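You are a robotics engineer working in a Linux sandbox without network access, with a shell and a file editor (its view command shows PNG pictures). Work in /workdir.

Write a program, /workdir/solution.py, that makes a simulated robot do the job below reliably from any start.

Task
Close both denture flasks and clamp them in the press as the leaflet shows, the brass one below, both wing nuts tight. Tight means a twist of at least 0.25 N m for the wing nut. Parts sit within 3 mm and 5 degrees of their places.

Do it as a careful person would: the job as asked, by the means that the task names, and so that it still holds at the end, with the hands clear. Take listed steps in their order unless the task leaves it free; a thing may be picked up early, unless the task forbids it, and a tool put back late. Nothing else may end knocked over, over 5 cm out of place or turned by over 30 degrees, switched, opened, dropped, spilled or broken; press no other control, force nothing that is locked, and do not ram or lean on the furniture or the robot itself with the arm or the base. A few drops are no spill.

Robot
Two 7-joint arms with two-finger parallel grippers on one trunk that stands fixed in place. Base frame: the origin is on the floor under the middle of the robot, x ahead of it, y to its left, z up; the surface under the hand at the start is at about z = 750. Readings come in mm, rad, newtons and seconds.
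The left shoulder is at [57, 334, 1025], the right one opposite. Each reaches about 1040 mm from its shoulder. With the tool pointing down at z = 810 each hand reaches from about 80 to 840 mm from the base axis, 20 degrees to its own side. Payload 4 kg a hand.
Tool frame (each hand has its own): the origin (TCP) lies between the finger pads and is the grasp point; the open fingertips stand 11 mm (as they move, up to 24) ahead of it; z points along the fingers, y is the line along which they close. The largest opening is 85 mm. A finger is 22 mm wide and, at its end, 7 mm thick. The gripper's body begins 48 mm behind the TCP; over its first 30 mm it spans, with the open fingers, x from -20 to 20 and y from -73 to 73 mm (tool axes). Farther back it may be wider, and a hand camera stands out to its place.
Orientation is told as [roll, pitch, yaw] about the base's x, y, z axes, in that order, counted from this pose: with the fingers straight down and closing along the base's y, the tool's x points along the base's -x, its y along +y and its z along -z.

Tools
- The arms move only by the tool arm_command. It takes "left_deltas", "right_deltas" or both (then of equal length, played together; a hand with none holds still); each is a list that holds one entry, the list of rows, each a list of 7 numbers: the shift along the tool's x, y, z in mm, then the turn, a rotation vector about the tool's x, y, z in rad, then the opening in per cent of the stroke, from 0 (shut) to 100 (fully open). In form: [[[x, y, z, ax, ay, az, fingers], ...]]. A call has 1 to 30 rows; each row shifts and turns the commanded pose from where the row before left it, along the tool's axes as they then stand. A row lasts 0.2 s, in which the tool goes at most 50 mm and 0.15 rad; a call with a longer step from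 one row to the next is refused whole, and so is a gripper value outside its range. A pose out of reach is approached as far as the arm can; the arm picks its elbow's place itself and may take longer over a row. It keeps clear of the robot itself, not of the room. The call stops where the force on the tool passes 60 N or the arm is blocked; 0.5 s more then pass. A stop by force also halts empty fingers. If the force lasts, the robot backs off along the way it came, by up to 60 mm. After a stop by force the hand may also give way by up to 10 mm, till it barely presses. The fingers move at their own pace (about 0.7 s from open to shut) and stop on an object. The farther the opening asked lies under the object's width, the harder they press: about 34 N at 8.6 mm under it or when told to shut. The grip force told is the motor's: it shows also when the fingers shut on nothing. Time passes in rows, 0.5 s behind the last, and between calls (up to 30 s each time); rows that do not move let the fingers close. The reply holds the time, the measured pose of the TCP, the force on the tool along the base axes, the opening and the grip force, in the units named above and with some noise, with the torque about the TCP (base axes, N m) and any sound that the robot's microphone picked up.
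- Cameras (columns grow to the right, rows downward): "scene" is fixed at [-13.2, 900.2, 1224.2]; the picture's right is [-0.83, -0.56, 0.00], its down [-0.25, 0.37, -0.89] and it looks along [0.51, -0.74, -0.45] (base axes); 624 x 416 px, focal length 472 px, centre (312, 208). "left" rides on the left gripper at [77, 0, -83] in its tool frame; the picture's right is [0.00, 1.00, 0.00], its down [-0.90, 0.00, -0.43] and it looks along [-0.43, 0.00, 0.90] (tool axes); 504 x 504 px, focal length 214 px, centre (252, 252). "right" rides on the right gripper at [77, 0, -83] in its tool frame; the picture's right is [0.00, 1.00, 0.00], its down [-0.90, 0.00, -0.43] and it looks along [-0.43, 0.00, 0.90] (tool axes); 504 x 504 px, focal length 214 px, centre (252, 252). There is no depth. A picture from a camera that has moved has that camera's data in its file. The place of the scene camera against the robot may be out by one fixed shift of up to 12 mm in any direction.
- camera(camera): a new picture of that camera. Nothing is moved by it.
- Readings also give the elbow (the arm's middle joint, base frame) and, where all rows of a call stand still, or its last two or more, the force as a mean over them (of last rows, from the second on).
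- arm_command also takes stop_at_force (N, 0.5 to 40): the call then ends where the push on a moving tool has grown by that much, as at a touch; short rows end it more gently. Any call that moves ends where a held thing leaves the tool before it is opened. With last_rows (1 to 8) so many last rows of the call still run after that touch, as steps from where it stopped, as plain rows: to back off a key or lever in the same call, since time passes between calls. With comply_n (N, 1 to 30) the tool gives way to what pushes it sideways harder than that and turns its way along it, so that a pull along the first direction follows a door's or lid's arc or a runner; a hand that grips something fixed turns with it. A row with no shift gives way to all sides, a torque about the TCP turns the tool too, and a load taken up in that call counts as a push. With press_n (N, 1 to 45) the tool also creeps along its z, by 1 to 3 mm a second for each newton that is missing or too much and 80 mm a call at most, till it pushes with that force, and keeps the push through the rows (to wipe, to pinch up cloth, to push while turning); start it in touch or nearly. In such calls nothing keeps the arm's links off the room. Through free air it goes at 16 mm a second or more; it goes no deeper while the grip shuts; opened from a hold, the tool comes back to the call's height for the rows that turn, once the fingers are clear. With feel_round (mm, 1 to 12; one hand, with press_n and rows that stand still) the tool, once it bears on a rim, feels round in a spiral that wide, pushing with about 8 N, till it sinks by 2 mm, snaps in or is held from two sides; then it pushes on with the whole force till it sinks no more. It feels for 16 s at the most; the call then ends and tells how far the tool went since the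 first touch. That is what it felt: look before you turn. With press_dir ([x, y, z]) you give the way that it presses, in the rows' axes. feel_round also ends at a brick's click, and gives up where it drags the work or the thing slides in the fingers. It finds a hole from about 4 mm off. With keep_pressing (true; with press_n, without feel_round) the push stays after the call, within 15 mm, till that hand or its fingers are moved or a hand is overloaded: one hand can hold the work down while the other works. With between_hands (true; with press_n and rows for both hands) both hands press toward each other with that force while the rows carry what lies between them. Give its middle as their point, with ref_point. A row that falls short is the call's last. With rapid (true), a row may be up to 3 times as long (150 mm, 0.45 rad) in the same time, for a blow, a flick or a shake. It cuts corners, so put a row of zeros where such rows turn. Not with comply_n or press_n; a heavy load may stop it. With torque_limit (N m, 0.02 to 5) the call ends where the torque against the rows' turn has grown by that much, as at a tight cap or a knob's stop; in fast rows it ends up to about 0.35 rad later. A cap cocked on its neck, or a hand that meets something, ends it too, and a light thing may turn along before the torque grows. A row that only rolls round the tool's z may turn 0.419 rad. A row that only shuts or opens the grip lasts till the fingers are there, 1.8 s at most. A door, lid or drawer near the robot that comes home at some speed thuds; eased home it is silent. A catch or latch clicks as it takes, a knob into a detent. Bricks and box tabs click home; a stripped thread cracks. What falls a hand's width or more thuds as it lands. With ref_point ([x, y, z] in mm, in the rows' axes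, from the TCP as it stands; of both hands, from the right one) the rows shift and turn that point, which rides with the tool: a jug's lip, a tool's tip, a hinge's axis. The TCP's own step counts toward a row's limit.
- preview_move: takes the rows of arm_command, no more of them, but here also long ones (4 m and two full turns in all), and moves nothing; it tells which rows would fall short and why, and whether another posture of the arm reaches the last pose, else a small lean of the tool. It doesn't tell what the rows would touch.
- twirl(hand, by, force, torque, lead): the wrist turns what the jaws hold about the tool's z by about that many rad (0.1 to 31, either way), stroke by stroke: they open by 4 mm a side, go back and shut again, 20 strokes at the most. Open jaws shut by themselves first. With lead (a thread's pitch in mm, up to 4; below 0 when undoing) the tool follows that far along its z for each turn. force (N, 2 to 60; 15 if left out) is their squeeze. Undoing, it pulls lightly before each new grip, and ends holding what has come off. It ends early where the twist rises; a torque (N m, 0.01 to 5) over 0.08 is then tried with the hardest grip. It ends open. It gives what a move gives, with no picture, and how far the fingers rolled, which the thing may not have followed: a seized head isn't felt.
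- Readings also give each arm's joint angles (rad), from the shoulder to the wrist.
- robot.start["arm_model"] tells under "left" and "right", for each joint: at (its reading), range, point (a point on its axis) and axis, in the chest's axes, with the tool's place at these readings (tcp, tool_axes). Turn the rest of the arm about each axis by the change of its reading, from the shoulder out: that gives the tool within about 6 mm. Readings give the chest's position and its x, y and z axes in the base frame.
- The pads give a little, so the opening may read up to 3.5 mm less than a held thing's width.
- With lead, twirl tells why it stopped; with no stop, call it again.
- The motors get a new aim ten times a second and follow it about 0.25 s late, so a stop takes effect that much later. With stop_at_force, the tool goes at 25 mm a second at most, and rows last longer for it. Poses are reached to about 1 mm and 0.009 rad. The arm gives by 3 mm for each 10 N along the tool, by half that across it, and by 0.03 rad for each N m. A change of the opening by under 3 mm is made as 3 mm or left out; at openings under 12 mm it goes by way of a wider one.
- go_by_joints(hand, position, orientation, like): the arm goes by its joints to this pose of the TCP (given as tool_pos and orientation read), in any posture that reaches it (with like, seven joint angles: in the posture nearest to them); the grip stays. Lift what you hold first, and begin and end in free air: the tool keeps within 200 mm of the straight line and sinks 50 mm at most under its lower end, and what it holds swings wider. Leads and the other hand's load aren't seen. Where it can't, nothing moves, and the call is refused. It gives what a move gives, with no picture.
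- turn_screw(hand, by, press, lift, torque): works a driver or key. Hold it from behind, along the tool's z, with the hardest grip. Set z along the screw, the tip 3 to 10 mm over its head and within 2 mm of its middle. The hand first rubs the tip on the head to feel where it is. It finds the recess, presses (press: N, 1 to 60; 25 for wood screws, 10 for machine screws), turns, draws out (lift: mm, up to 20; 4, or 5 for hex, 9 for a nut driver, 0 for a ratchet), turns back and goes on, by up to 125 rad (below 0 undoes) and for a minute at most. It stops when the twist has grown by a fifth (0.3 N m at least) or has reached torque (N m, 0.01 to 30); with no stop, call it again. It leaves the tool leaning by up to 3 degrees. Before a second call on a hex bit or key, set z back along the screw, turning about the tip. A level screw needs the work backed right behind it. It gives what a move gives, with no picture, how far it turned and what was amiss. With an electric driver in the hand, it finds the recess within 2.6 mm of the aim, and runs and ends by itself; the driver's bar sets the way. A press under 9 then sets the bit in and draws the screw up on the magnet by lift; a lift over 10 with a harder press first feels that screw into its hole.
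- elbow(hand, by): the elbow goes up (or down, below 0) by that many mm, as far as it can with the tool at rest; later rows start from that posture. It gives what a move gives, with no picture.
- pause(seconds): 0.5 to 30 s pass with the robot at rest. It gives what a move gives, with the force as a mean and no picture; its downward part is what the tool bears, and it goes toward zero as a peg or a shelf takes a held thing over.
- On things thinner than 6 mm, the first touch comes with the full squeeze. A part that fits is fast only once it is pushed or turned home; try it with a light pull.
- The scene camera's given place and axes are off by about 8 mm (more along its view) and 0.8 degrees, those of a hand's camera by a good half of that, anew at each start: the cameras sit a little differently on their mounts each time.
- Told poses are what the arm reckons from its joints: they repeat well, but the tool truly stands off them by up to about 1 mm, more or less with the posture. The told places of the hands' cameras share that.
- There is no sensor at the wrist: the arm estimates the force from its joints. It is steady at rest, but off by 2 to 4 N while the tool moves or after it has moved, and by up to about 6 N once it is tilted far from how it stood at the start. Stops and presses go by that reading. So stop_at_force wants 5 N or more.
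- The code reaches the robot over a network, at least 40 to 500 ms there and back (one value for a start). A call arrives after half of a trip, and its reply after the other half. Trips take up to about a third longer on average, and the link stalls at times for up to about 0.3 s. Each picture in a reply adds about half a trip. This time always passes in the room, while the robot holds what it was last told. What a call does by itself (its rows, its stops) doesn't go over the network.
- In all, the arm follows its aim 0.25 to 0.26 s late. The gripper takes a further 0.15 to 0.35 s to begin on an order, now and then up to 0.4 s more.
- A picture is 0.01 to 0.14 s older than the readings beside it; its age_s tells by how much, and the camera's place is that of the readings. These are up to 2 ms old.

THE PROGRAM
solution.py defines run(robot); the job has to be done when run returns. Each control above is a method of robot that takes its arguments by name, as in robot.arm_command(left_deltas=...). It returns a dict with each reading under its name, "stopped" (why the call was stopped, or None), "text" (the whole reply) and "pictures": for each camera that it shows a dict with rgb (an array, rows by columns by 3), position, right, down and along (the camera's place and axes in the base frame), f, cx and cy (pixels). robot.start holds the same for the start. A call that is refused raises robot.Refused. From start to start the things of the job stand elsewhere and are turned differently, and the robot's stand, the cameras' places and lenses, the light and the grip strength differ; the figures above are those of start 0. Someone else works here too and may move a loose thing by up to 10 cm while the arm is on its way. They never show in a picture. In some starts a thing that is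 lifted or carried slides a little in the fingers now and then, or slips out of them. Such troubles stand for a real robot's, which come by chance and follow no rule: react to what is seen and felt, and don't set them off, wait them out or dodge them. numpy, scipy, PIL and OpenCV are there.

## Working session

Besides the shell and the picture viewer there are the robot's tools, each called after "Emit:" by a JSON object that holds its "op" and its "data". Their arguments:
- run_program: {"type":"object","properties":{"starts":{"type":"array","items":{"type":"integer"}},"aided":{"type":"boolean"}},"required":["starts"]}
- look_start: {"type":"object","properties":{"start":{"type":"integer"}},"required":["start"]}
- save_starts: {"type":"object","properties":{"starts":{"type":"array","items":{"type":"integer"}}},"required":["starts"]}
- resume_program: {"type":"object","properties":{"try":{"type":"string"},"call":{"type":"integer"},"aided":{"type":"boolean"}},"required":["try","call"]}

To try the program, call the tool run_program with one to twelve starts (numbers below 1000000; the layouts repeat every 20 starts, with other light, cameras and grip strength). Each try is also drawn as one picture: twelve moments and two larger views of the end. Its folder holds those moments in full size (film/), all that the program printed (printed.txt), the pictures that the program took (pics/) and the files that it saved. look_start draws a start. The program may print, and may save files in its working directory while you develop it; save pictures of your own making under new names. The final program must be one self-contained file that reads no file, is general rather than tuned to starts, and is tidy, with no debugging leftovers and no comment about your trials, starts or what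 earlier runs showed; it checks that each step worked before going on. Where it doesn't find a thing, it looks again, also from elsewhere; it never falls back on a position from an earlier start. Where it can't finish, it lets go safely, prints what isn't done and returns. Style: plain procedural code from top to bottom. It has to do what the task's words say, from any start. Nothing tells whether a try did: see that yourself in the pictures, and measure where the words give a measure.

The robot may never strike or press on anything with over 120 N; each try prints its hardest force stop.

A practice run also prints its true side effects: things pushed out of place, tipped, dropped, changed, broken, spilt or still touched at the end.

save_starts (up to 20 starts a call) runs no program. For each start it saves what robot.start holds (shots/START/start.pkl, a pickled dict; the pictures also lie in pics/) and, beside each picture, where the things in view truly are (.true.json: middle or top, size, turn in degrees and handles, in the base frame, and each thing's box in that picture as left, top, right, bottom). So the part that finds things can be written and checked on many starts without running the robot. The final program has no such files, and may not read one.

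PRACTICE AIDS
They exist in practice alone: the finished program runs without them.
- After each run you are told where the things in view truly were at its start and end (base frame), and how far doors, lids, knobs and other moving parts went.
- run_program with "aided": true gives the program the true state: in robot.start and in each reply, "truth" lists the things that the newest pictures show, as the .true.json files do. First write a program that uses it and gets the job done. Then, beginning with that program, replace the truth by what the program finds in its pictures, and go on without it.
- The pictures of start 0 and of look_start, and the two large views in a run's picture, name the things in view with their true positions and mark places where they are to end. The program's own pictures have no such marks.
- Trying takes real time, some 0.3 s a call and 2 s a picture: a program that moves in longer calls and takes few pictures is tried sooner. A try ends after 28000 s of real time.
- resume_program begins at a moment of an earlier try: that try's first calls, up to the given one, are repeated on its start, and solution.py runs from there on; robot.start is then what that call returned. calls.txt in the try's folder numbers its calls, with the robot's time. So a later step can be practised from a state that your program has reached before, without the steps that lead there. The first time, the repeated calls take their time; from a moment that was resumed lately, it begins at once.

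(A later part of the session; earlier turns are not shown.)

View /workdir/view/s0.png

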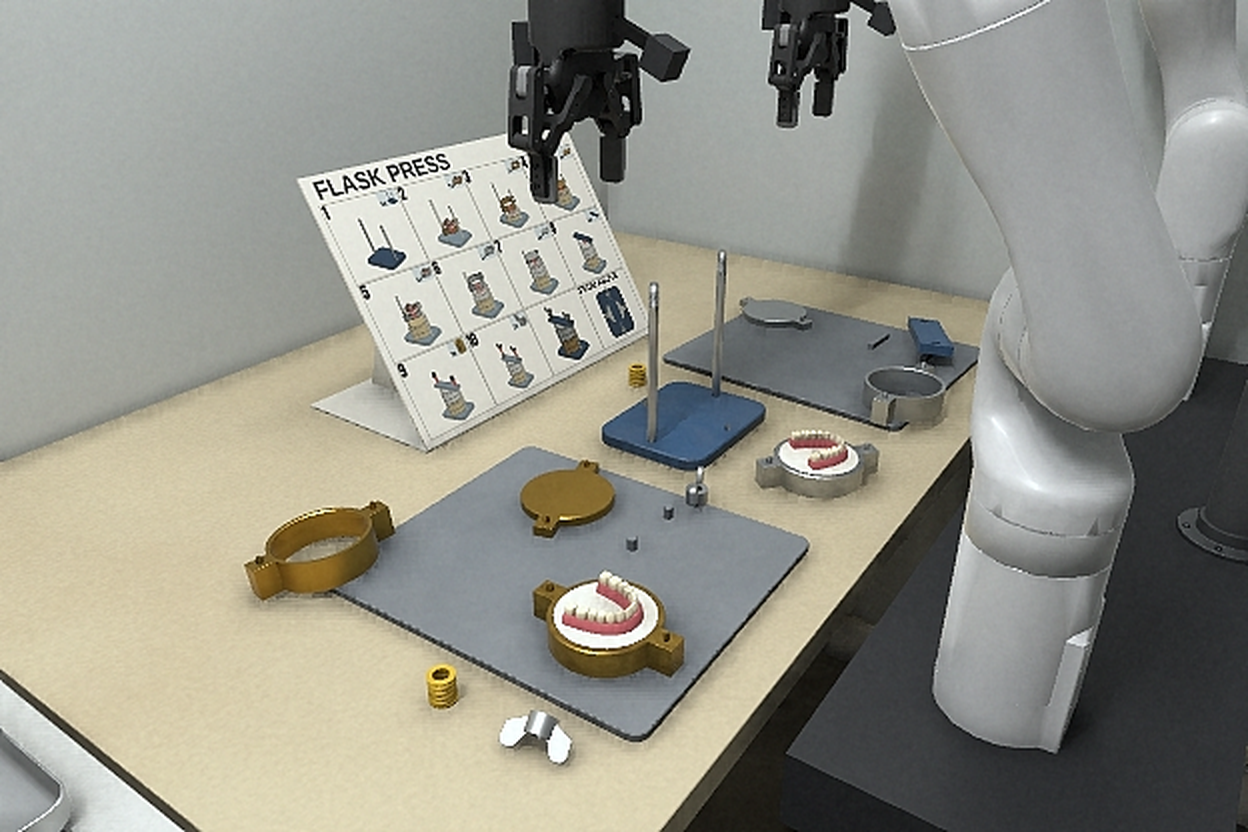

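View /workdir/view/s0l.png

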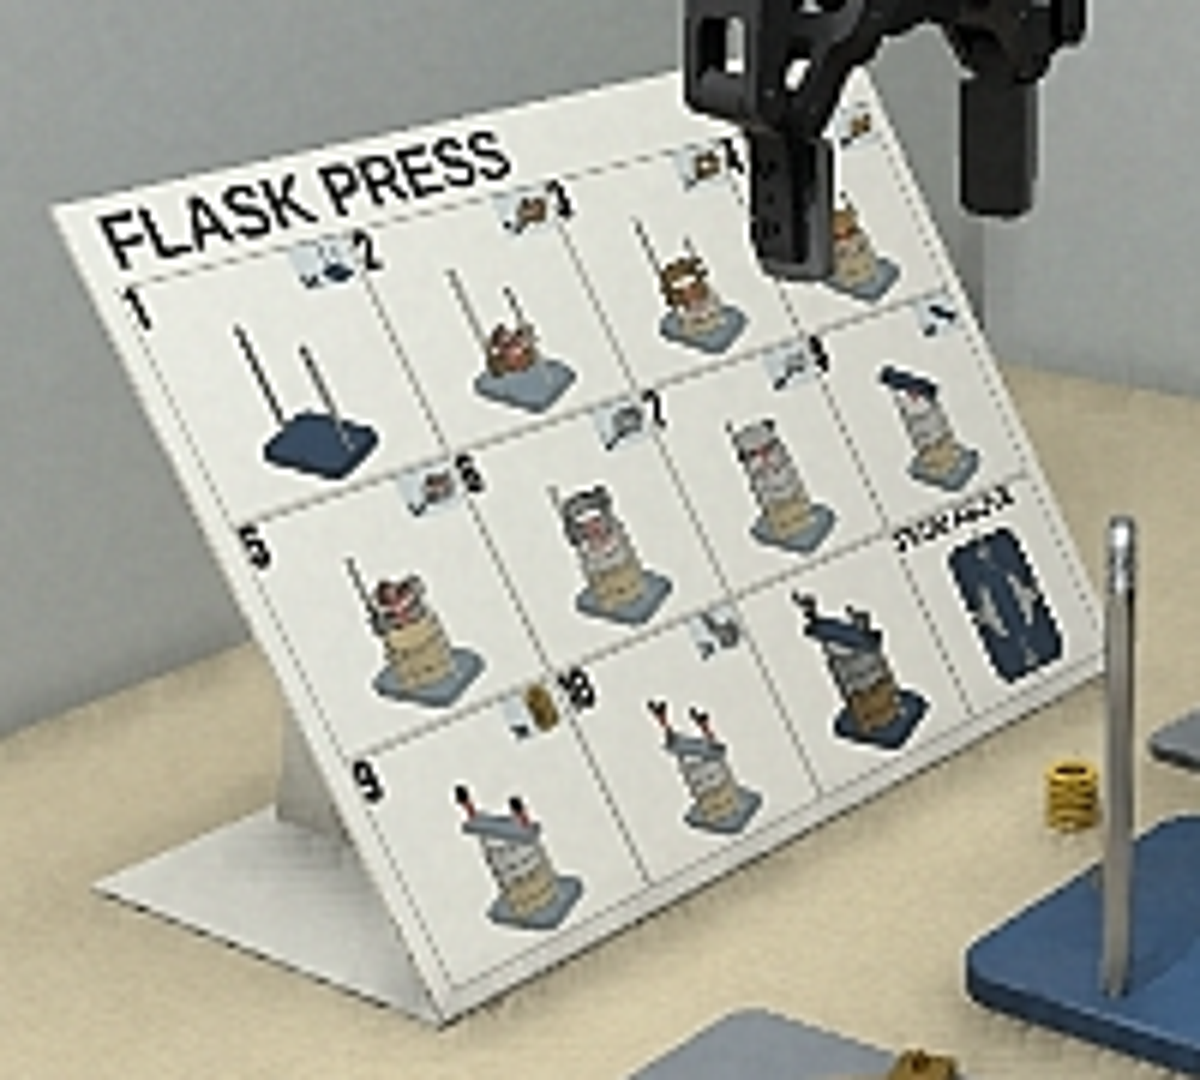

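View /workdir/view/r0.png

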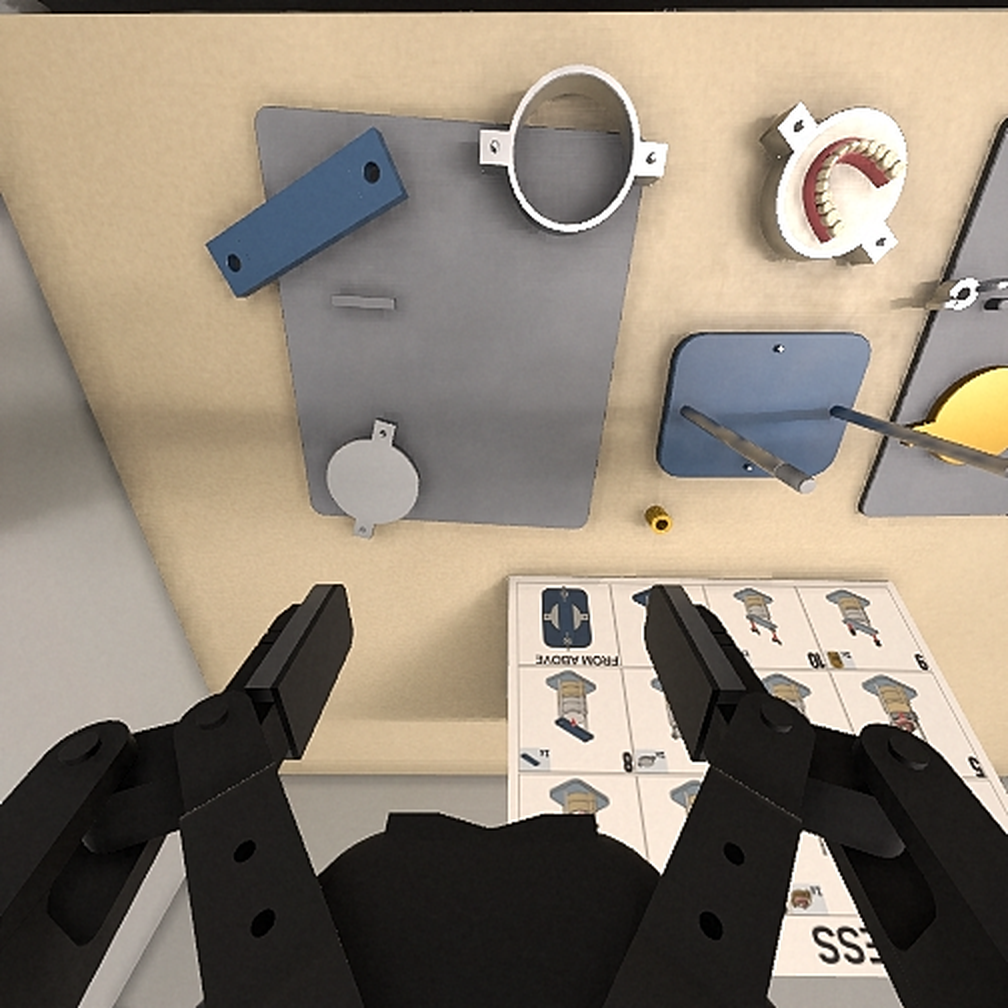

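```bash
cd /workdir; cat > tru.py <<'E'
import json,glob,sys
def truth(s):
    T={}
    for c in ['scene','left','right']:
        d=json.load(open(f'/workdir/shots/{s}/pics/000_{c}.true.json'))
        for t in d['things']:
            T[(t['name'],tuple(t['centre']))]=t
    return list(T.values())
if __name__=='__main__':
    names=['flask press','brass flask bottom','brass flask ring','brass flask lid','alloy flask bottom','alloy flask ring','alloy flask lid','pressure bar','press spring','wing nut','right flask board','left flask board','flask press leaflet']
    for n in names:
        print(n)
        for s in range(20):
            print('  ',s,' | '.join(f"{[int(v) for v in t['centre']]} {[int(v) for v in t['size']]} y{t['yaw']:.0f} t{t['tilt']} {[int(v) for v in t['foot_top_z']]}" for t in truth(s) if t['name']==n))
    print({t['name'] for s in range(20) for t in truth(s)})
E
python3 tru.py
```

```text
flask press
   0 [455, 115, 843] [164, 128, 186] y-90 t0 [750, 936]
   1 [516, 96, 843] [164, 128, 186] y-85 t0 [750, 936]
   2 [588, 64, 843] [164, 128, 186] y-99 t0 [750, 936]
   3 [443, 113, 843] [164, 128, 186] y-91 t0 [750, 936]
   4 [464, 102, 843] [164, 128, 186] y-97 t0 [750, 936]
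   5 [633, 61, 843] [164, 128, 186] y-102 t0 [750, 936]
   6 [582, 105, 843] [164, 128, 186] y-97 t0 [750, 936]
   7 [475, 129, 843] [164, 128, 186] y-79 t0 [750, 936]
   8 [495, 111, 843] [164, 128, 186] y-88 t0 [750, 936]
   9 [493, -24, 843] [164, 128, 186] y-83 t0 [750, 936]
   10 [482, 51, 843] [164, 128, 186] y-92 t0 [750, 936]
   11 [442, 113, 843] [164, 128, 186] y-102 t0 [750, 936]
   12 [492, 59, 843] [164, 128, 186] y-87 t0 [750, 936]
   13 [591, 84, 843] [164, 128, 186] y-87 t0 [750, 936]
   14 [583, 55, 843] [164, 128, 186] y-90 t0 [750, 936]
   15 [585, 22, 843] [164, 128, 186] y-100 t0 [750, 936]
   16 [489, 108, 843] [164, 128, 186] y-100 t0 [750, 936]
   17 [458, 117, 843] [164, 128, 186] y-102 t0 [750, 936]
   18 [477, 52, 843] [164, 128, 186] y-114 t0 [750, 936]
   19 [591, 62, 843] [164, 128, 186] y-77 t0 [750, 936]
brass flask bottom
   0 [318, 453, 778] [88, 124, 40] y-89 t0 [758, 798]
   1 [314, 481, 778] [88, 124, 40] y165 t0 [758, 798]
   2 [332, 472, 778] [88, 124, 40] y-167 t0 [758, 799]
   3 [277, 523, 778] [88, 124, 40] y38 t0 [758, 799]
   4 [281, 246, 778] [88, 124, 40] y-109 t10 [746, 809]
   5 [485, 443, 778] [88, 124, 40] y36 t0 [758, 798]
   6 [342, 421, 778] [88, 124, 40] y-17 t0 [758, 798]
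   7 [349, 593, 775] [88, 124, 40] y102 t7 [748, 803]
   8 [346, 448, 778] [88, 124, 40] y72 t0 [758, 798]
   9 [363, 345, 778] [88, 124, 40] y-54 t0 [758, 798]
   10 [284, 428, 778] [88, 124, 40] y-103 t0 [758, 798]
   11 [321, 537, 778] [88, 124, 40] y-56 t0 [758, 798]
   12 [311, 209, 778] [88, 124, 40] y140 t0 [758, 799]
   13 [463, 481, 778] [88, 124, 40] y83 t0 [758, 798]
   14 [424, 103, 770] [88, 124, 40] y-9 t0 [750, 791]
   15 [419, 284, 778] [88, 124, 40] y-88 t0 [758, 799]
   16 [373, 443, 778] [88, 124, 40] y-100 t0 [758, 798]
   17 [406, 564, 777] [88, 124, 40] y-68 t10 [746, 809]
   18 [288, 438, 778] [88, 124, 40] y13 t0 [758, 798]
   19 [458, 528, 775] [88, 124, 40] y127 t7 [746, 804]
brass flask ring
   0 [574, 505, 772] [88, 124, 34] y-12 t7 [747, 798]
   1 [522, 508, 775] [88, 124, 34] y38 t0 [758, 792]
   2 [571, 419, 775] [88, 124, 34] y-94 t0 [758, 792]
   3 [589, 470, 772] [88, 124, 34] y-22 t7 [748, 797]
   4 [579, 486, 774] [88, 124, 34] y-102 t6 [749, 798]
   5 [668, 506, 772] [88, 124, 34] y70 t7 [748, 796]
   6 [599, 493, 775] [88, 124, 34] y-172 t0 [758, 792]
   7 [534, 544, 775] [88, 124, 34] y102 t0 [758, 792]
   8 [499, 411, 775] [88, 124, 34] y85 t0 [758, 792]
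   9 [587, 354, 775] [88, 124, 34] y-55 t7 [749, 801]
   10 [514, 450, 773] [88, 124, 34] y-13 t6 [749, 798]
   11 [525, 519, 775] [88, 124, 34] y167 t0 [758, 793]
   12 [601, 434, 775] [88, 124, 34] y53 t0 [758, 792]
   13 [657, 557, 772] [88, 124, 34] y-74 t7 [748, 796]
   14 [682, 408, 774] [88, 124, 34] y81 t6 [749, 798]
   15 [638, 337, 775] [88, 124, 34] y-95 t0 [758, 792]
   16 [518, 485, 775] [88, 124, 34] y-14 t0 [758, 792]
   17 [587, 490, 773] [88, 124, 34] y-68 t5 [749, 797]
   18 [467, 461, 775] [88, 124, 34] y-13 t0 [758, 792]
   19 [616, 535, 773] [88, 124, 34] y-17 t5 [749, 797]
brass flask lid
   0 [461, 314, 766] [88, 124, 16] y17 t0 [758, 774]
   1 [528, 271, 766] [88, 124, 16] y90 t0 [758, 774]
   2 [570, 278, 766] [88, 124, 16] y-94 t0 [758, 774]
   3 [499, 320, 766] [88, 124, 16] y-90 t0 [758, 774]
   4 [472, 292, 766] [88, 124, 16] y0 t0 [758, 774]
   5 [617, 235, 766] [88, 124, 16] y82 t0 [758, 774]
   6 [580, 309, 766] [88, 124, 16] y144 t0 [758, 774]
   7 [522, 361, 766] [88, 124, 16] y143 t0 [758, 774]
   8 [487, 273, 766] [88, 124, 16] y-69 t0 [758, 774]
   9 [570, 192, 766] [88, 124, 16] y25 t0 [758, 774]
   10 [476, 252, 766] [88, 124, 16] y158 t0 [758, 774]
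   11 [481, 310, 766] [88, 124, 16] y2 t0 [758, 774]
   12 [529, 299, 766] [88, 124, 16] y87 t0 [758, 774]
   13 [589, 274, 766] [88, 124, 16] y-2 t0 [758, 774]
   14 [580, 241, 766] [88, 124, 16] y-32 t0 [758, 774]
   15 [603, 205, 766] [88, 124, 16] y80 t0 [758, 774]
   16 [455, 322, 766] [88, 124, 16] y89 t0 [758, 774]
   17 [282, 180, 758] [88, 124, 16] y13 t0 [750, 766]
   18 [479, 260, 766] [88, 124, 16] y-9 t0 [758, 774]
   19 [430, 127, 758] [88, 124, 16] y170 t0 [750, 766]
alloy flask bottom
   0 [295, 126, 770] [88, 124, 40] y-40 t0 [750, 791]
   1 [307, -132, 778] [88, 124, 40] y-170 t0 [758, 798]
   2 [381, -170, 778] [88, 124, 40] y58 t0 [758, 798]
   3 [297, -65, 778] [88, 124, 40] y15 t0 [758, 798]
   4 [299, 12, 775] [88, 124, 40] y90 t6 [749, 800]
   5 [457, -180, 778] [88, 124, 40] y-85 t0 [758, 798]
   6 [388, -60, 778] [88, 124, 40] y-47 t0 [758, 798]
   7 [317, -318, 778] [88, 124, 40] y100 t0 [758, 799]
   8 [297, -89, 778] [88, 124, 40] y76 t0 [758, 798]
   9 [321, -40, 770] [88, 124, 40] y51 t0 [750, 791]
   10 [299, -98, 778] [88, 124, 40] y82 t0 [758, 798]
   11 [312, -107, 778] [88, 124, 40] y-95 t0 [758, 798]
   12 [289, -157, 777] [88, 124, 40] y-150 t9 [746, 807]
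   13 [444, -123, 778] [88, 124, 40] y-91 t0 [758, 798]
   14 [347, -121, 778] [88, 124, 40] y5 t11 [748, 807]
   15 [352, -108, 777] [88, 124, 40] y-34 t7 [748, 806]
   16 [295, -1, 776] [88, 124, 40] y141 t6 [747, 805]
   17 [276, -31, 778] [88, 124, 40] y70 t0 [758, 798]
   18 [301, -196, 778] [88, 124, 40] y74 t0 [758, 798]
   19 [445, -162, 778] [88, 124, 40] y30 t0 [758, 798]
alloy flask ring
   0 [279, -65, 775] [88, 124, 34] y-4 t0 [758, 792]
   1 [521, -155, 775] [88, 124, 34] y-156 t0 [758, 792]
   2 [571, -119, 775] [88, 124, 34] y-34 t0 [758, 792]
   3 [472, -113, 775] [88, 124, 34] y105 t0 [758, 792]
   4 [532, -115, 775] [88, 124, 34] y3 t0 [758, 792]
   5 [610, -157, 775] [88, 124, 34] y-104 t0 [758, 792]
   6 [613, -83, 775] [88, 124, 34] y75 t0 [758, 792]
   7 [541, -114, 775] [88, 124, 34] y-90 t0 [758, 792]
   8 [506, -147, 775] [88, 124, 34] y-89 t0 [758, 792]
   9 [332, -268, 775] [88, 124, 34] y70 t0 [758, 792]
   10 [492, -156, 775] [88, 124, 34] y-94 t0 [758, 792]
   11 [477, -102, 775] [88, 124, 34] y-123 t0 [758, 792]
   12 [308, 49, 767] [88, 124, 34] y-4 t0 [750, 784]
   13 [598, -116, 775] [88, 124, 34] y-71 t0 [758, 792]
   14 [485, -116, 775] [88, 124, 34] y-91 t0 [758, 792]
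   15 [576, -193, 775] [88, 124, 34] y-91 t0 [758, 792]
   16 [521, -59, 775] [88, 124, 34] y93 t0 [758, 792]
   17 [536, -112, 775] [88, 124, 34] y-178 t0 [758, 792]
   18 [505, -160, 775] [88, 124, 34] y12 t0 [758, 792]
   19 [633, -142, 775] [88, 124, 34] y-53 t0 [758, 792]
alloy flask lid
   0 [524, -237, 766] [88, 124, 16] y-108 t0 [758, 774]
   1 [503, -335, 766] [88, 124, 16] y-66 t10 [746, 785]
   2 [586, -288, 766] [88, 124, 16] y175 t0 [758, 774]
   3 [539, -292, 765] [88, 124, 16] y-60 t10 [746, 785]
   4 [519, -290, 766] [88, 124, 16] y76 t0 [758, 774]
   5 [653, -353, 766] [88, 124, 16] y109 t0 [758, 774]
   6 [651, -298, 766] [88, 124, 16] y158 t0 [758, 775]
   7 [556, -317, 766] [88, 124, 16] y-132 t0 [758, 774]
   8 [566, -296, 764] [88, 124, 16] y114 t8 [747, 781]
   9 [602, -382, 766] [88, 124, 16] y110 t0 [758, 774]
   10 [545, -364, 766] [88, 124, 16] y14 t0 [758, 775]
   11 [484, -338, 765] [88, 124, 16] y10 t6 [750, 780]
   12 [585, -121, 766] [88, 124, 16] y-5 t0 [758, 774]
   13 [552, -352, 764] [88, 124, 16] y148 t6 [748, 781]
   14 [615, -301, 766] [88, 124, 16] y-103 t0 [758, 774]
   15 [595, -413, 765] [88, 124, 16] y149 t7 [748, 782]
   16 [413, -213, 766] [88, 124, 16] y162 t0 [758, 774]
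   17 [490, -305, 765] [88, 124, 16] y135 t7 [747, 783]
   18 [559, -317, 765] [88, 124, 16] y-50 t7 [747, 783]
   19 [695, -303, 766] [88, 124, 16] y46 t0 [758, 774]
pressure bar
   0 [314, -260, 770] [160, 40, 12] y114 t10 [750, 789]
   1 [330, -341, 766] [160, 40, 12] y-108 t7 [750, 782]
   2 [389, -338, 767] [160, 40, 12] y81 t8 [750, 785]
   3 [399, -291, 763] [160, 40, 12] y93 t5 [750, 777]
   4 [328, -224, 770] [160, 40, 12] y123 t5 [758, 782]
   5 [472, -347, 768] [160, 40, 12] y-108 t5 [754, 781]
   6 [370, -229, 764] [160, 40, 12] y92 t0 [758, 770]
   7 [430, -310, 767] [160, 40, 12] y98 t8 [750, 785]
   8 [405, -294, 765] [160, 40, 12] y-79 t7 [750, 781]
   9 [357, -494, 766] [160, 40, 12] y-60 t7 [750, 782]
   10 [350, -372, 762] [160, 40, 12] y-143 t5 [750, 775]
   11 [334, -296, 772] [160, 40, 12] y55 t0 [766, 778]
   12 [615, -365, 763] [160, 40, 12] y84 t5 [750, 775]
   13 [371, -288, 764] [160, 40, 12] y-79 t0 [758, 770]
   14 [372, -286, 768] [160, 40, 12] y-97 t11 [757, 779]
   15 [434, -358, 771] [160, 40, 12] y134 t11 [755, 787]
   16 [274, -231, 768] [160, 40, 12] y-89 t13 [758, 779]
   17 [422, -78, 764] [160, 40, 12] y67 t0 [758, 770]
   18 [398, -369, 763] [160, 40, 12] y48 t6 [750, 777]
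   19 [431, -363, 764] [160, 40, 12] y-62 t0 [758, 770]
press spring
   0 [380, 562, 761] [21, 21, 22] y32 t0 [750, 772] | [566, 44, 761] [21, 21, 22] y133 t0 [750, 772]
   1 [408, 229, 760] [21, 21, 22] y175 t90 [747, 773] | [348, 58, 761] [21, 21, 22] y-125 t0 [750, 772]
   2 [746, 407, 761] [21, 21, 22] y39 t0 [750, 772] | [579, 182, 760] [21, 21, 22] y170 t90 [747, 773]
   3 [332, 216, 761] [21, 21, 22] y-87 t0 [750, 772] | [320, 53, 761] [21, 21, 22] y10 t0 [750, 772]
   4 [479, 420, 769] [21, 21, 22] y132 t0 [758, 780] | [571, 134, 761] [21, 21, 22] y-133 t0 [750, 772]
   5 [682, 370, 769] [21, 21, 22] y104 t0 [758, 780] | [359, 309, 761] [21, 21, 22] y-149 t0 [750, 772]
   6 [354, 192, 761] [21, 21, 22] y-159 t0 [750, 772] | [469, 109, 761] [21, 21, 22] y-1 t0 [750, 772]
   7 [337, 460, 769] [21, 21, 22] y-76 t0 [758, 780] | [352, 79, 761] [21, 21, 22] y61 t0 [750, 772]
   8 [391, 599, 761] [21, 21, 22] y-145 t0 [750, 772] | [329, 276, 769] [21, 21, 22] y150 t0 [758, 780]
   9 [476, 175, 769] [21, 21, 22] y-167 t0 [758, 780] | [625, -88, 761] [21, 21, 22] y179 t0 [750, 772]
   10 [344, 231, 769] [21, 21, 22] y-141 t0 [758, 780] | [320, 142, 761] [21, 21, 22] y-102 t0 [750, 772]
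   11 [319, 196, 761] [21, 21, 22] y176 t0 [750, 772] | [314, 52, 761] [21, 21, 22] y-150 t0 [750, 772]
   12 [471, 523, 761] [21, 21, 22] y-67 t0 [750, 772] | [388, -29, 761] [21, 21, 22] y-76 t0 [750, 772]
   13 [709, 357, 769] [21, 21, 22] y141 t0 [758, 780] | [447, 127, 761] [21, 21, 22] y-119 t0 [750, 772]
   14 [638, 534, 761] [21, 21, 22] y97 t0 [750, 772] | [370, 503, 760] [21, 21, 22] y-176 t90 [747, 773]
   15 [393, 0, 761] [21, 21, 22] y-130 t0 [750, 772] | [403, 451, 760] [21, 21, 22] y5 t90 [745, 775]
   16 [301, 174, 761] [21, 21, 22] y-120 t0 [750, 772] | [382, 590, 761] [21, 21, 22] y-92 t0 [750, 772]
   17 [502, 351, 769] [21, 21, 22] y-152 t0 [758, 780] | [318, 438, 769] [21, 21, 22] y-107 t0 [758, 780]
   18 [400, 285, 769] [21, 21, 22] y132 t0 [758, 780] | [273, 56, 761] [21, 21, 22] y-114 t0 [750, 772]
   19 [372, 413, 761] [21, 21, 22] y103 t0 [750, 772] | [462, -29, 761] [21, 21, 22] y126 t0 [750, 772]
wing nut
   0 [297, 557, 759] [49, 21, 26] y12 t124 [743, 775] | [363, 246, 771] [49, 21, 26] y-69 t0 [758, 784]
   1 [362, 352, 771] [49, 21, 26] y-170 t0 [758, 784] | [327, 213, 763] [49, 21, 26] y-58 t0 [750, 776]
   2 [445, 121, 763] [49, 21, 26] y85 t0 [750, 776] | [445, 31, 763] [49, 21, 26] y112 t0 [750, 776]
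   3 [332, 162, 763] [49, 21, 26] y101 t0 [750, 776] | [422, 583, 763] [49, 21, 26] y-84 t0 [750, 776]
   4 [248, 91, 763] [49, 21, 26] y-157 t0 [750, 776] | [350, 560, 763] [49, 21, 26] y-159 t0 [750, 776]
   5 [501, 66, 763] [49, 21, 26] y147 t0 [750, 776] | [411, 232, 771] [49, 21, 26] y-130 t0 [758, 784]
   6 [333, 66, 763] [49, 21, 26] y-72 t0 [750, 776] | [340, 289, 771] [49, 21, 26] y162 t0 [758, 784]
   7 [326, 153, 763] [49, 21, 26] y-130 t0 [750, 776] | [347, 295, 771] [49, 21, 26] y65 t0 [758, 784]
   8 [243, 131, 763] [49, 21, 26] y-74 t0 [750, 776] | [302, 329, 771] [49, 21, 26] y-136 t0 [758, 784]
   9 [298, 82, 763] [49, 21, 26] y71 t0 [750, 776] | [270, 195, 763] [49, 21, 26] y115 t0 [750, 776]
   10 [297, 203, 771] [49, 21, 26] y81 t0 [758, 784] | [346, 7, 763] [49, 21, 26] y21 t0 [750, 776]
   11 [384, 347, 771] [49, 21, 26] y-147 t0 [758, 784] | [291, 135, 763] [49, 21, 26] y68 t0 [750, 776]
   12 [408, 549, 763] [49, 21, 26] y159 t0 [750, 776] | [628, 136, 763] [49, 21, 26] y-133 t0 [750, 776]
   13 [366, 359, 763] [49, 21, 26] y65 t0 [750, 776] | [465, 79, 763] [49, 21, 26] y-170 t0 [750, 776]
   14 [409, 412, 771] [49, 21, 26] y112 t0 [758, 784] | [344, -4, 763] [49, 21, 26] y151 t0 [750, 776]
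   15 [375, 91, 763] [49, 21, 26] y65 t0 [750, 776] | [323, 249, 763] [49, 21, 26] y-90 t0 [750, 776]
   16 [198, 434, 763] [49, 21, 26] y-40 t0 [750, 776] | [368, 137, 763] [49, 21, 26] y96 t0 [750, 776]
   17 [305, 79, 763] [49, 21, 26] y-176 t0 [750, 776] | [244, 389, 771] [49, 21, 26] y-148 t0 [758, 784]
   18 [338, 57, 763] [49, 21, 26] y-107 t0 [750, 776] | [300, 204, 760] [49, 21, 26] y-10 t90 [744, 777]
   19 [667, 286, 771] [49, 21, 26] y105 t0 [758, 784] | [552, 235, 771] [49, 21, 26] y-99 t0 [758, 784]
right flask board
   0 [412, -157, 758] [280, 320, 16] y-94 t0 [750, 766]
   1 [458, -196, 758] [280, 320, 16] y-87 t0 [750, 766]
   2 [505, -210, 758] [280, 320, 16] y-90 t0 [750, 766]
   3 [400, -145, 758] [280, 320, 16] y-91 t0 [750, 766]
   4 [400, -167, 758] [280, 320, 16] y-94 t0 [750, 766]
   5 [547, -243, 758] [280, 320, 16] y-85 t0 [750, 766]
   6 [505, -171, 758] [280, 320, 16] y-89 t0 [750, 766]
   7 [457, -184, 758] [280, 320, 16] y-90 t0 [750, 766]
   8 [419, -144, 758] [280, 320, 16] y-89 t0 [750, 766]
   9 [444, -343, 758] [280, 320, 16] y-87 t0 [750, 766]
   10 [404, -220, 758] [280, 320, 16] y-94 t0 [750, 766]
   11 [395, -196, 758] [280, 320, 16] y-81 t0 [750, 766]
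   12 [464, -221, 758] [280, 320, 16] y-86 t0 [750, 766]
   13 [527, -195, 758] [280, 320, 16] y-91 t0 [750, 766]
   14 [508, -194, 758] [280, 320, 16] y-92 t0 [750, 766]
   15 [491, -262, 758] [280, 320, 16] y-91 t0 [750, 766]
   16 [405, -160, 758] [280, 320, 16] y-90 t0 [750, 766]
   17 [407, -148, 758] [280, 320, 16] y-95 t0 [750, 766]
   18 [390, -224, 758] [280, 320, 16] y-90 t0 [750, 766]
   19 [563, -234, 758] [280, 320, 16] y-88 t0 [750, 766]
left flask board
   0 [403, 384, 760] [280, 320, 20] y-89 t0 [750, 770]
   1 [455, 390, 760] [280, 320, 20] y-90 t0 [750, 770]
   2 [482, 355, 760] [280, 320, 20] y-94 t0 [750, 770]
   3 [405, 390, 760] [280, 320, 20] y-90 t0 [750, 770]
   4 [405, 390, 760] [280, 320, 20] y-90 t0 [750, 770]
   5 [556, 344, 760] [280, 320, 20] y-93 t0 [750, 770]
   6 [480, 396, 760] [280, 320, 20] y-93 t0 [750, 770]
   7 [465, 429, 760] [280, 320, 20] y-91 t0 [750, 770]
   8 [405, 390, 760] [280, 320, 20] y-90 t0 [750, 770]
   9 [455, 240, 760] [280, 320, 20] y-90 t0 [750, 770]
   10 [373, 317, 760] [280, 320, 20] y-90 t0 [750, 770]
   11 [392, 413, 760] [280, 320, 20] y-90 t0 [750, 770]
   12 [455, 340, 760] [280, 320, 20] y-90 t0 [750, 770]
   13 [555, 390, 760] [280, 320, 20] y-90 t0 [750, 770]
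   14 [505, 340, 760] [280, 320, 20] y-90 t0 [750, 770]
   15 [505, 290, 760] [280, 320, 20] y-90 t0 [750, 770]
   16 [405, 390, 760] [280, 320, 20] y-90 t0 [750, 770]
   17 [401, 419, 760] [280, 320, 20] y-90 t0 [750, 770]
   18 [408, 358, 760] [280, 320, 20] y-95 t0 [750, 770]
   19 [567, 368, 760] [280, 320, 20] y-88 t0 [750, 770]
flask press leaflet
   0 [739, 102, 883] [420, 193, 265] y-91 t0 [750, 1015]
   1 [757, 139, 883] [420, 193, 265] y-88 t0 [750, 1015]
   2 [834, 95, 883] [420, 193, 265] y-79 t0 [750, 1015]
   3 [729, 132, 883] [420, 193, 265] y-92 t0 [750, 1015]
   4 [711, 147, 883] [420, 193, 265] y-89 t0 [750, 1015]
   5 
   6 [822, 99, 883] [420, 193, 265] y-84 t0 [750, 1015]
   7 [785, 105, 883] [420, 193, 265] y-92 t0 [750, 1015]
   8 [744, 110, 883] [420, 193, 265] y-93 t0 [750, 1015]
   9 [760, -30, 883] [420, 193, 265] y-89 t0 [750, 1015]
   10 [697, 74, 883] [420, 193, 265] y-92 t0 [750, 1015]
   11 [733, 111, 883] [420, 193, 265] y-80 t0 [750, 1015]
   12 [792, 66, 883] [420, 193, 265] y-86 t0 [750, 1015]
   13 [864, 112, 883] [420, 193, 265] y-96 t0 [750, 1015]
   14 
   15 
   16 [727, 115, 883] [420, 193, 265] y-91 t0 [750, 1015]
   17 [719, 118, 883] [420, 193, 265] y-90 t0 [750, 1015]
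   18 [740, 31, 883] [420, 193, 265] y-97 t0 [750, 1015]
   19 
{'alloy flask bottom', 'pressure bar', 'brass flask bottom', 'flask press leaflet', 'right flask board', 'flask press', 'brass flask lid', 'press spring', 'left flask board', 'alloy flask lid', 'brass flask ring', 'alloy flask ring', 'wing nut'}
```

Emit:
{"op": "look_start", "data": {"start": 1}}

```text
time_s: 0.0
left_tool_pos: [498.7, 215.8, 1032.9]
left_orientation: [0.0, 0.0, 0.0]
left_wrist_force: [0.0, 0.0, 0.0]
left_moment: [0.0, 0.0, 0.0]
left_finger_gap: 85.2
left_gripper_force: 0.0
left_joint angles: [-0.321, 0.517, -0.937, 1.433, 0.415, 1.4, 2.52]
left_elbow: [250.0, 402.1, 1393.3]
right_tool_pos: [430.4, -162.0, 1076.4]
right_orientation: [0.0, 0.0, 0.0]
right_wrist_force: [0.0, 0.0, 0.0]
right_moment: [0.0, 0.0, 0.0]
right_finger_gap: 85.2
right_gripper_force: 0.2
right_joint angles: [-0.138, 0.318, -0.777, 1.477, 0.223, 1.438, 2.498]
right_elbow: [185.0, -355.1, 1426.1]
chest position: [0.1, 0.1, 1024.8]
chest axes: [[1.0, 0.0004, 0.0], [-0.0004, 1.0, 0.0], [0.0, 0.0, 1.0]]
pictures: runs/002_start1/pics/000_scene.png, runs/002_start1/pics/000_right.png, runs/002_start1/pics/000_left.png
```

```bash
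cd /workdir; python3 -c "
from PIL import Image
for k in range(0,20,6):
    W=Image.new('RGB',(624*3,416*2))
    for i,s in enumerate(range(k,min(20,k+6))):
        W.paste(Image.open(f'shots/{s}/pics/000_scene.png'),(624*(i%3),416*(i//3)))
    W.save(f'view/scenes{k}.png')
"
```

```text
(no output)
```

View /workdir/view/scenes0.png

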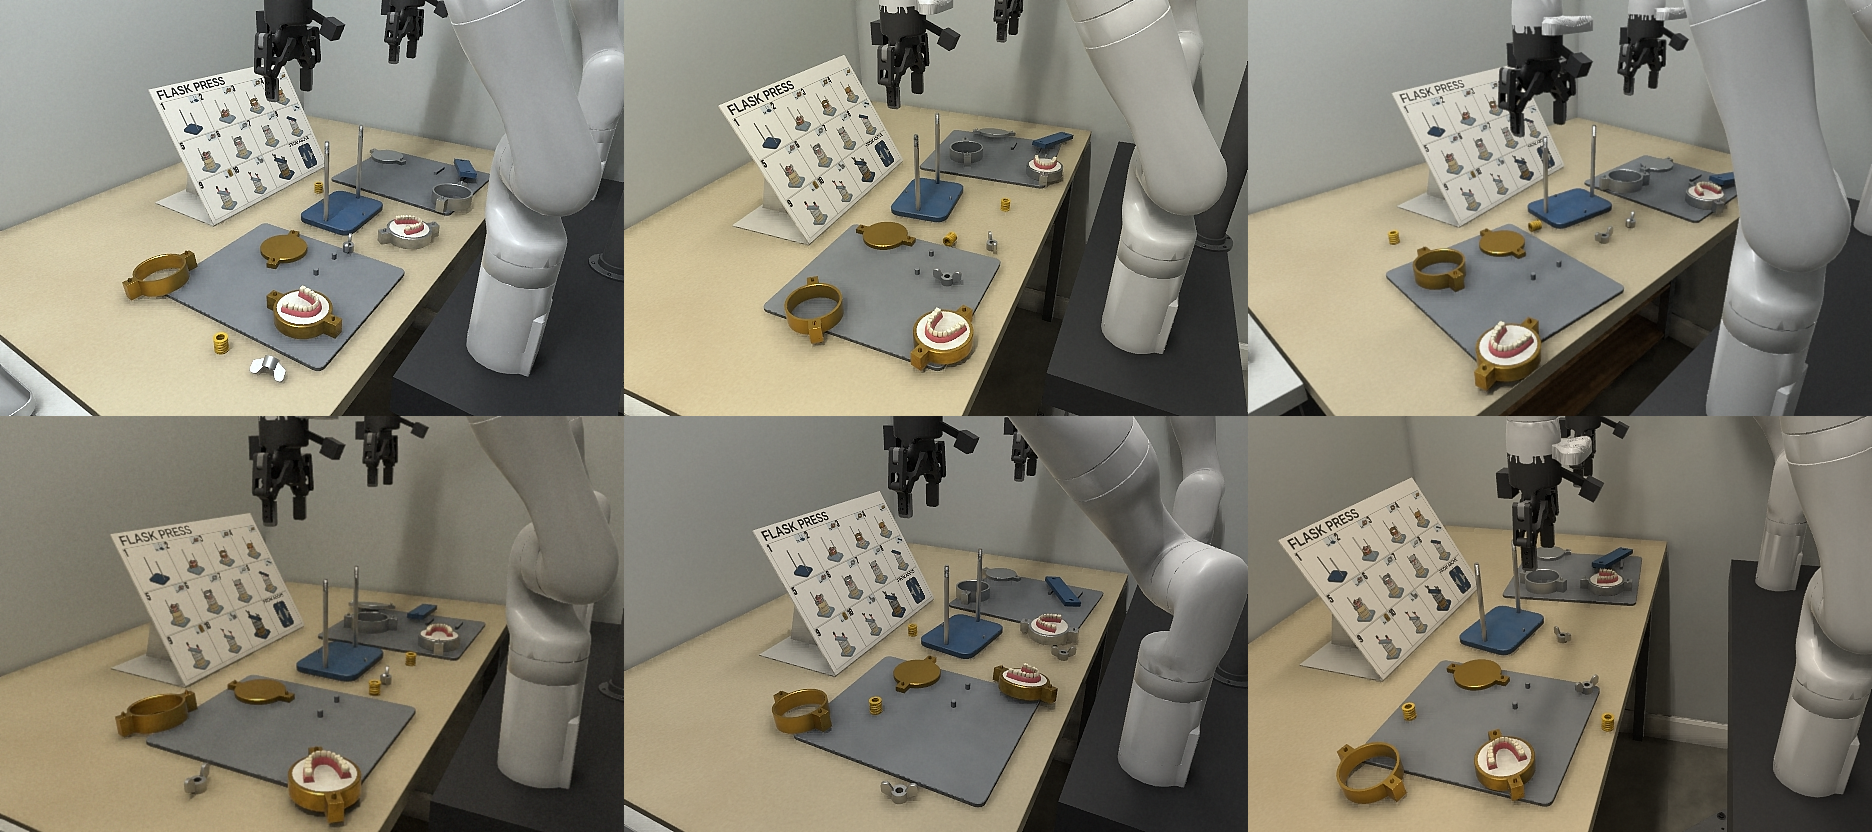

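View /workdir/view/scenes12.png

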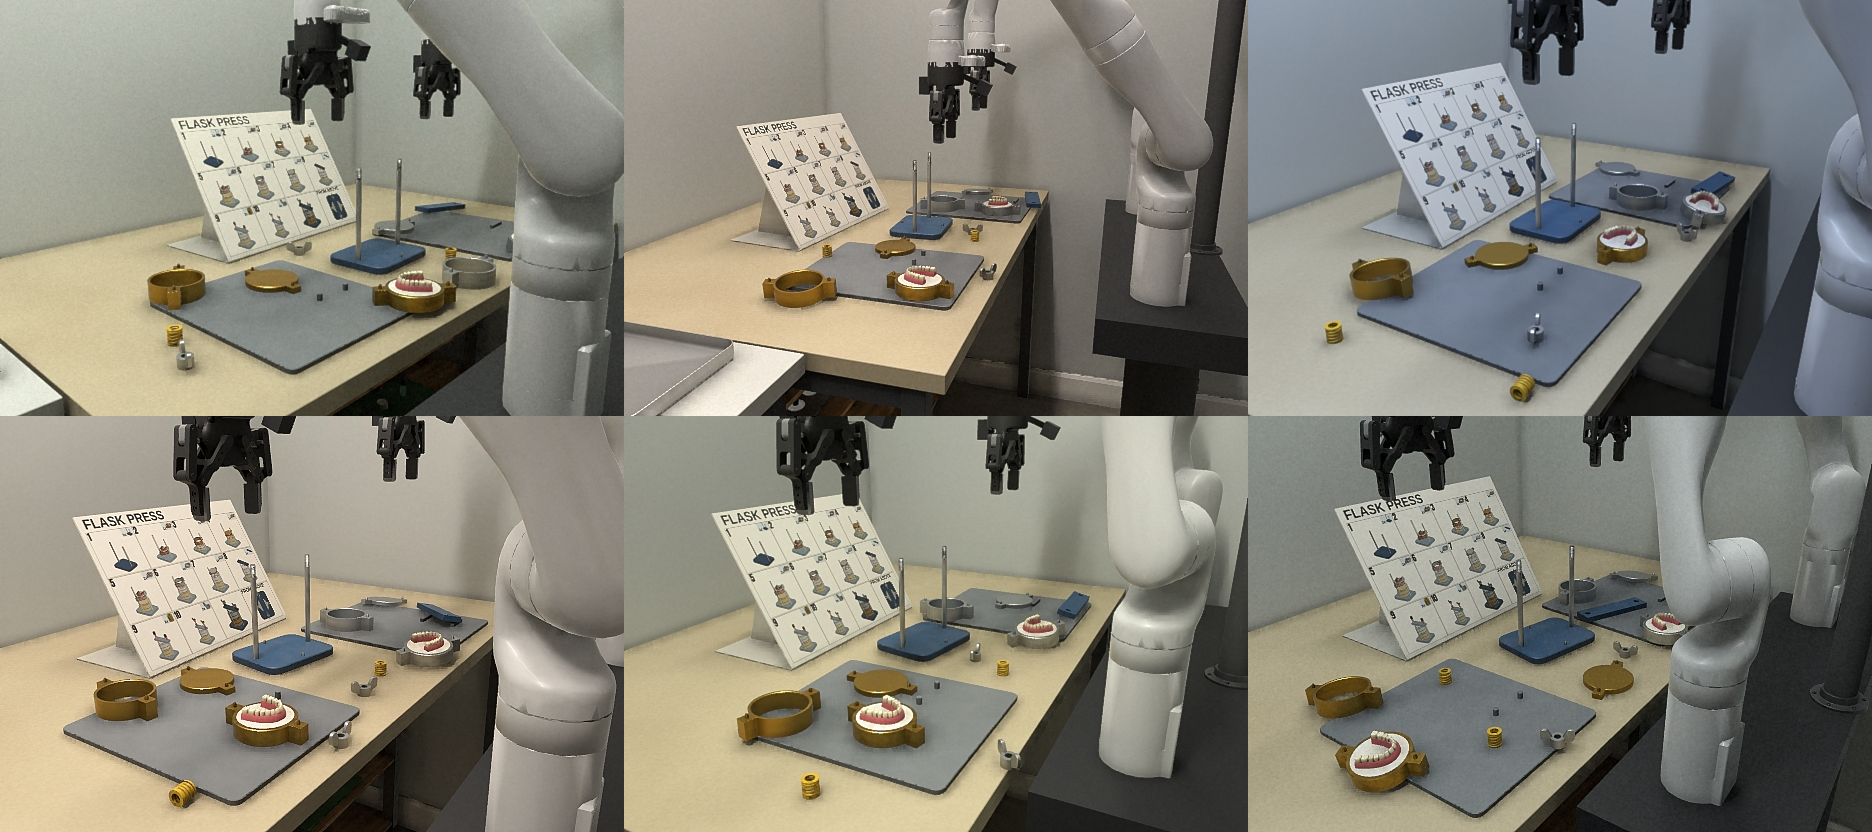

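```bash
cd /workdir; mkdir -p dev; cat > dev/base0.py <<'E'
import numpy as np, cv2, pickle, math
from scipy.spatial.transform import Rotation as Rot
DOWN = np.diag([-1.0, 1.0, -1.0])
class S: pass
def rpy(o): return Rot.from_euler('xyz', o).as_matrix() @ DOWN
def down(yaw): return Rot.from_euler('z', yaw).as_matrix() @ DOWN
def init(robot):
    S.robot=robot; S.r=robot.start; S.grip={'left':100,'right':100}; S.n=0
def pose(h): return np.array(S.r[h+'_tool_pos']), rpy(S.r[h+'_orientation'])
def rows_to(p,R,p1,R1,g,step=45,turn=0.14):
    rv=Rot.from_matrix(R.T@R1).as_rotvec()
    n=int(max(1,math.ceil(np.linalg.norm(p1-p)/step),math.ceil(np.linalg.norm(rv)/turn)))
    rows=[]
    for i in range(n):
        Ri=R@Rot.from_rotvec(rv*i/n).as_matrix()
        rows.append([*map(float,Ri.T@(p1-p)/n),*map(float,rv/n),g])
    return rows
def send(h,rows,**k):
    for i in range(0,len(rows),30):
        S.r=S.robot.arm_command(**{h+'_deltas':[rows[i:i+30]]},**k)
        if S.r['stopped']: print('STOP',S.r['stopped']); break
    return S.r
def move(h,p1,R1,**k):
    p,R=pose(h); p1=np.array(p1,float)
    send(h,rows_to(p,R,p1,R1,S.grip[h]),**k)
    p,R=pose(h)
    print('move',h,p1.round(1),'err',(p-p1).round(1),Rot.from_matrix(R1.T@R).as_rotvec().round(3),'t',S.r['time_s'],list(S.r['pictures']), S.r[h+'_joint angles'])
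def snap(h,name):
    r=S.robot.camera(camera=h); pic=r['pictures'][h]
    pickle.dump(dict(pic=pic,pose=pose(h),truth=r.get('truth')),open(f'{name}.pkl','wb'))
    return r
def cam_pose(c,along,up):
    "tool pose so that camera is at c, looks along `along`; picture's up near `up`"
    a=np.array(along,float);a/=np.linalg.norm(a)
    d=-np.array(up,float);d-=a*(d@a);d/=np.linalg.norm(d)
    r=np.cross(d,a)
    C=np.array([[0,1,0],[-.9027,0,-.4304],[-.4304,0,.9027]]).T
    R=np.array([r,d,a]).T@C.T
    R=Rot.from_matrix(R).as_matrix()
    return np.array(c)-R@[77,0,-83],R
E
cat dev/base0.py > solution.py; cat >> solution.py <<'E'
def run(robot):
    init(robot)
    print(robot.start.get('truth'))
    h='left'
    move('right',[400,-300,1100],down(0))
    print(S.r['text'])
    r=snap(h,'a0'); print(r['text'], r.keys())
    # leaflet
    move(h,[450,250,1050],down(1.5))
    move(h,[450,250,1050],down(3.0))
    print(S.r['text'])
    move(h,[450,250,1050],down(0))
    move(h,[450,250,1050],down(-1.5))
    move(h,[450,250,1050],down(-3.0))
    n=np.array([-0.86,0,0.5])
    for i,(y,z) in enumerate([(230,930),(100,930),(-20,930),(-20,850),(100,850),(230,850)]):
        q=np.array([642+(z-750)*0.5,y,z])
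        a=np.array([0.6,0,-0.8])
        p,R=cam_pose(q-a*150,a,[0,0,1])
        move(h,p,R); snap(h,f'leaf{i}')
E
python3 - <<'E'
import pickle,numpy as np
s=pickle.load(open('/workdir/shots/0/start.pkl','rb'))
def ray(p,u,v):
    d=p['along']+p['right']*(u-p['cx'])/p['f']+p['down']*(v-p['cy'])/p['f'];return p['position'],d
p=s['pictures']['scene']
for (u,v,z) in [(149,89,1015),(214,224,750),(324,167,750),(156,203,750)]:
    o,d=ray(p,u,v);print(o+d*(z-o[2])/d[2])
E
```

```text
[ 792.70671018  300.17317044 1015.        ]
[650.11601004 296.4212349  750.        ]
[ 636.39682428 -106.30287172  750.        ]
[832.47256102 298.94729563 750.        ]
```

```bash
cd /workdir; cat dev/base0.py > solution.py; cat >> solution.py <<'E'
def run(robot):
    init(robot)
    h='left'
    move('right',[400,-300,1100],down(0))
    print(S.r['text'])
    r=snap(h,'a0'); print(r['text'], r.keys())
    move(h,[450,250,1100],down(0))
    for i,(y,z) in enumerate([(200,990),(0,990),(0,900),(200,900),(200,835),(100,835),(0,835)]):
        q=np.array([645+(z-750)*0.56,y,z])
        a=np.array([0.87,0,-0.49])
        p,R=cam_pose(q-a*150,a,[0,0,-1])
        if z<850: p=p+[0,0,0]
        if z<850: continue
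        move(h,p,R); snap(h,f'leaf{i}')
    move(h,[600,200,1050],down(0))
    move(h,[600,250,1000],down(0)); snap(h,'leafa')
    move(h,[620,0,1000],down(0)); snap(h,'leafb')
    move(h,[450,250,1050],down(0))
    for yaw in [0.8,1.6,2.4,3.1,2.0,0,-0.8,-1.6,-2.4,-3.1]:
        move(h,[450,250,1050],down(yaw))
E
```

```text
(no output)
```

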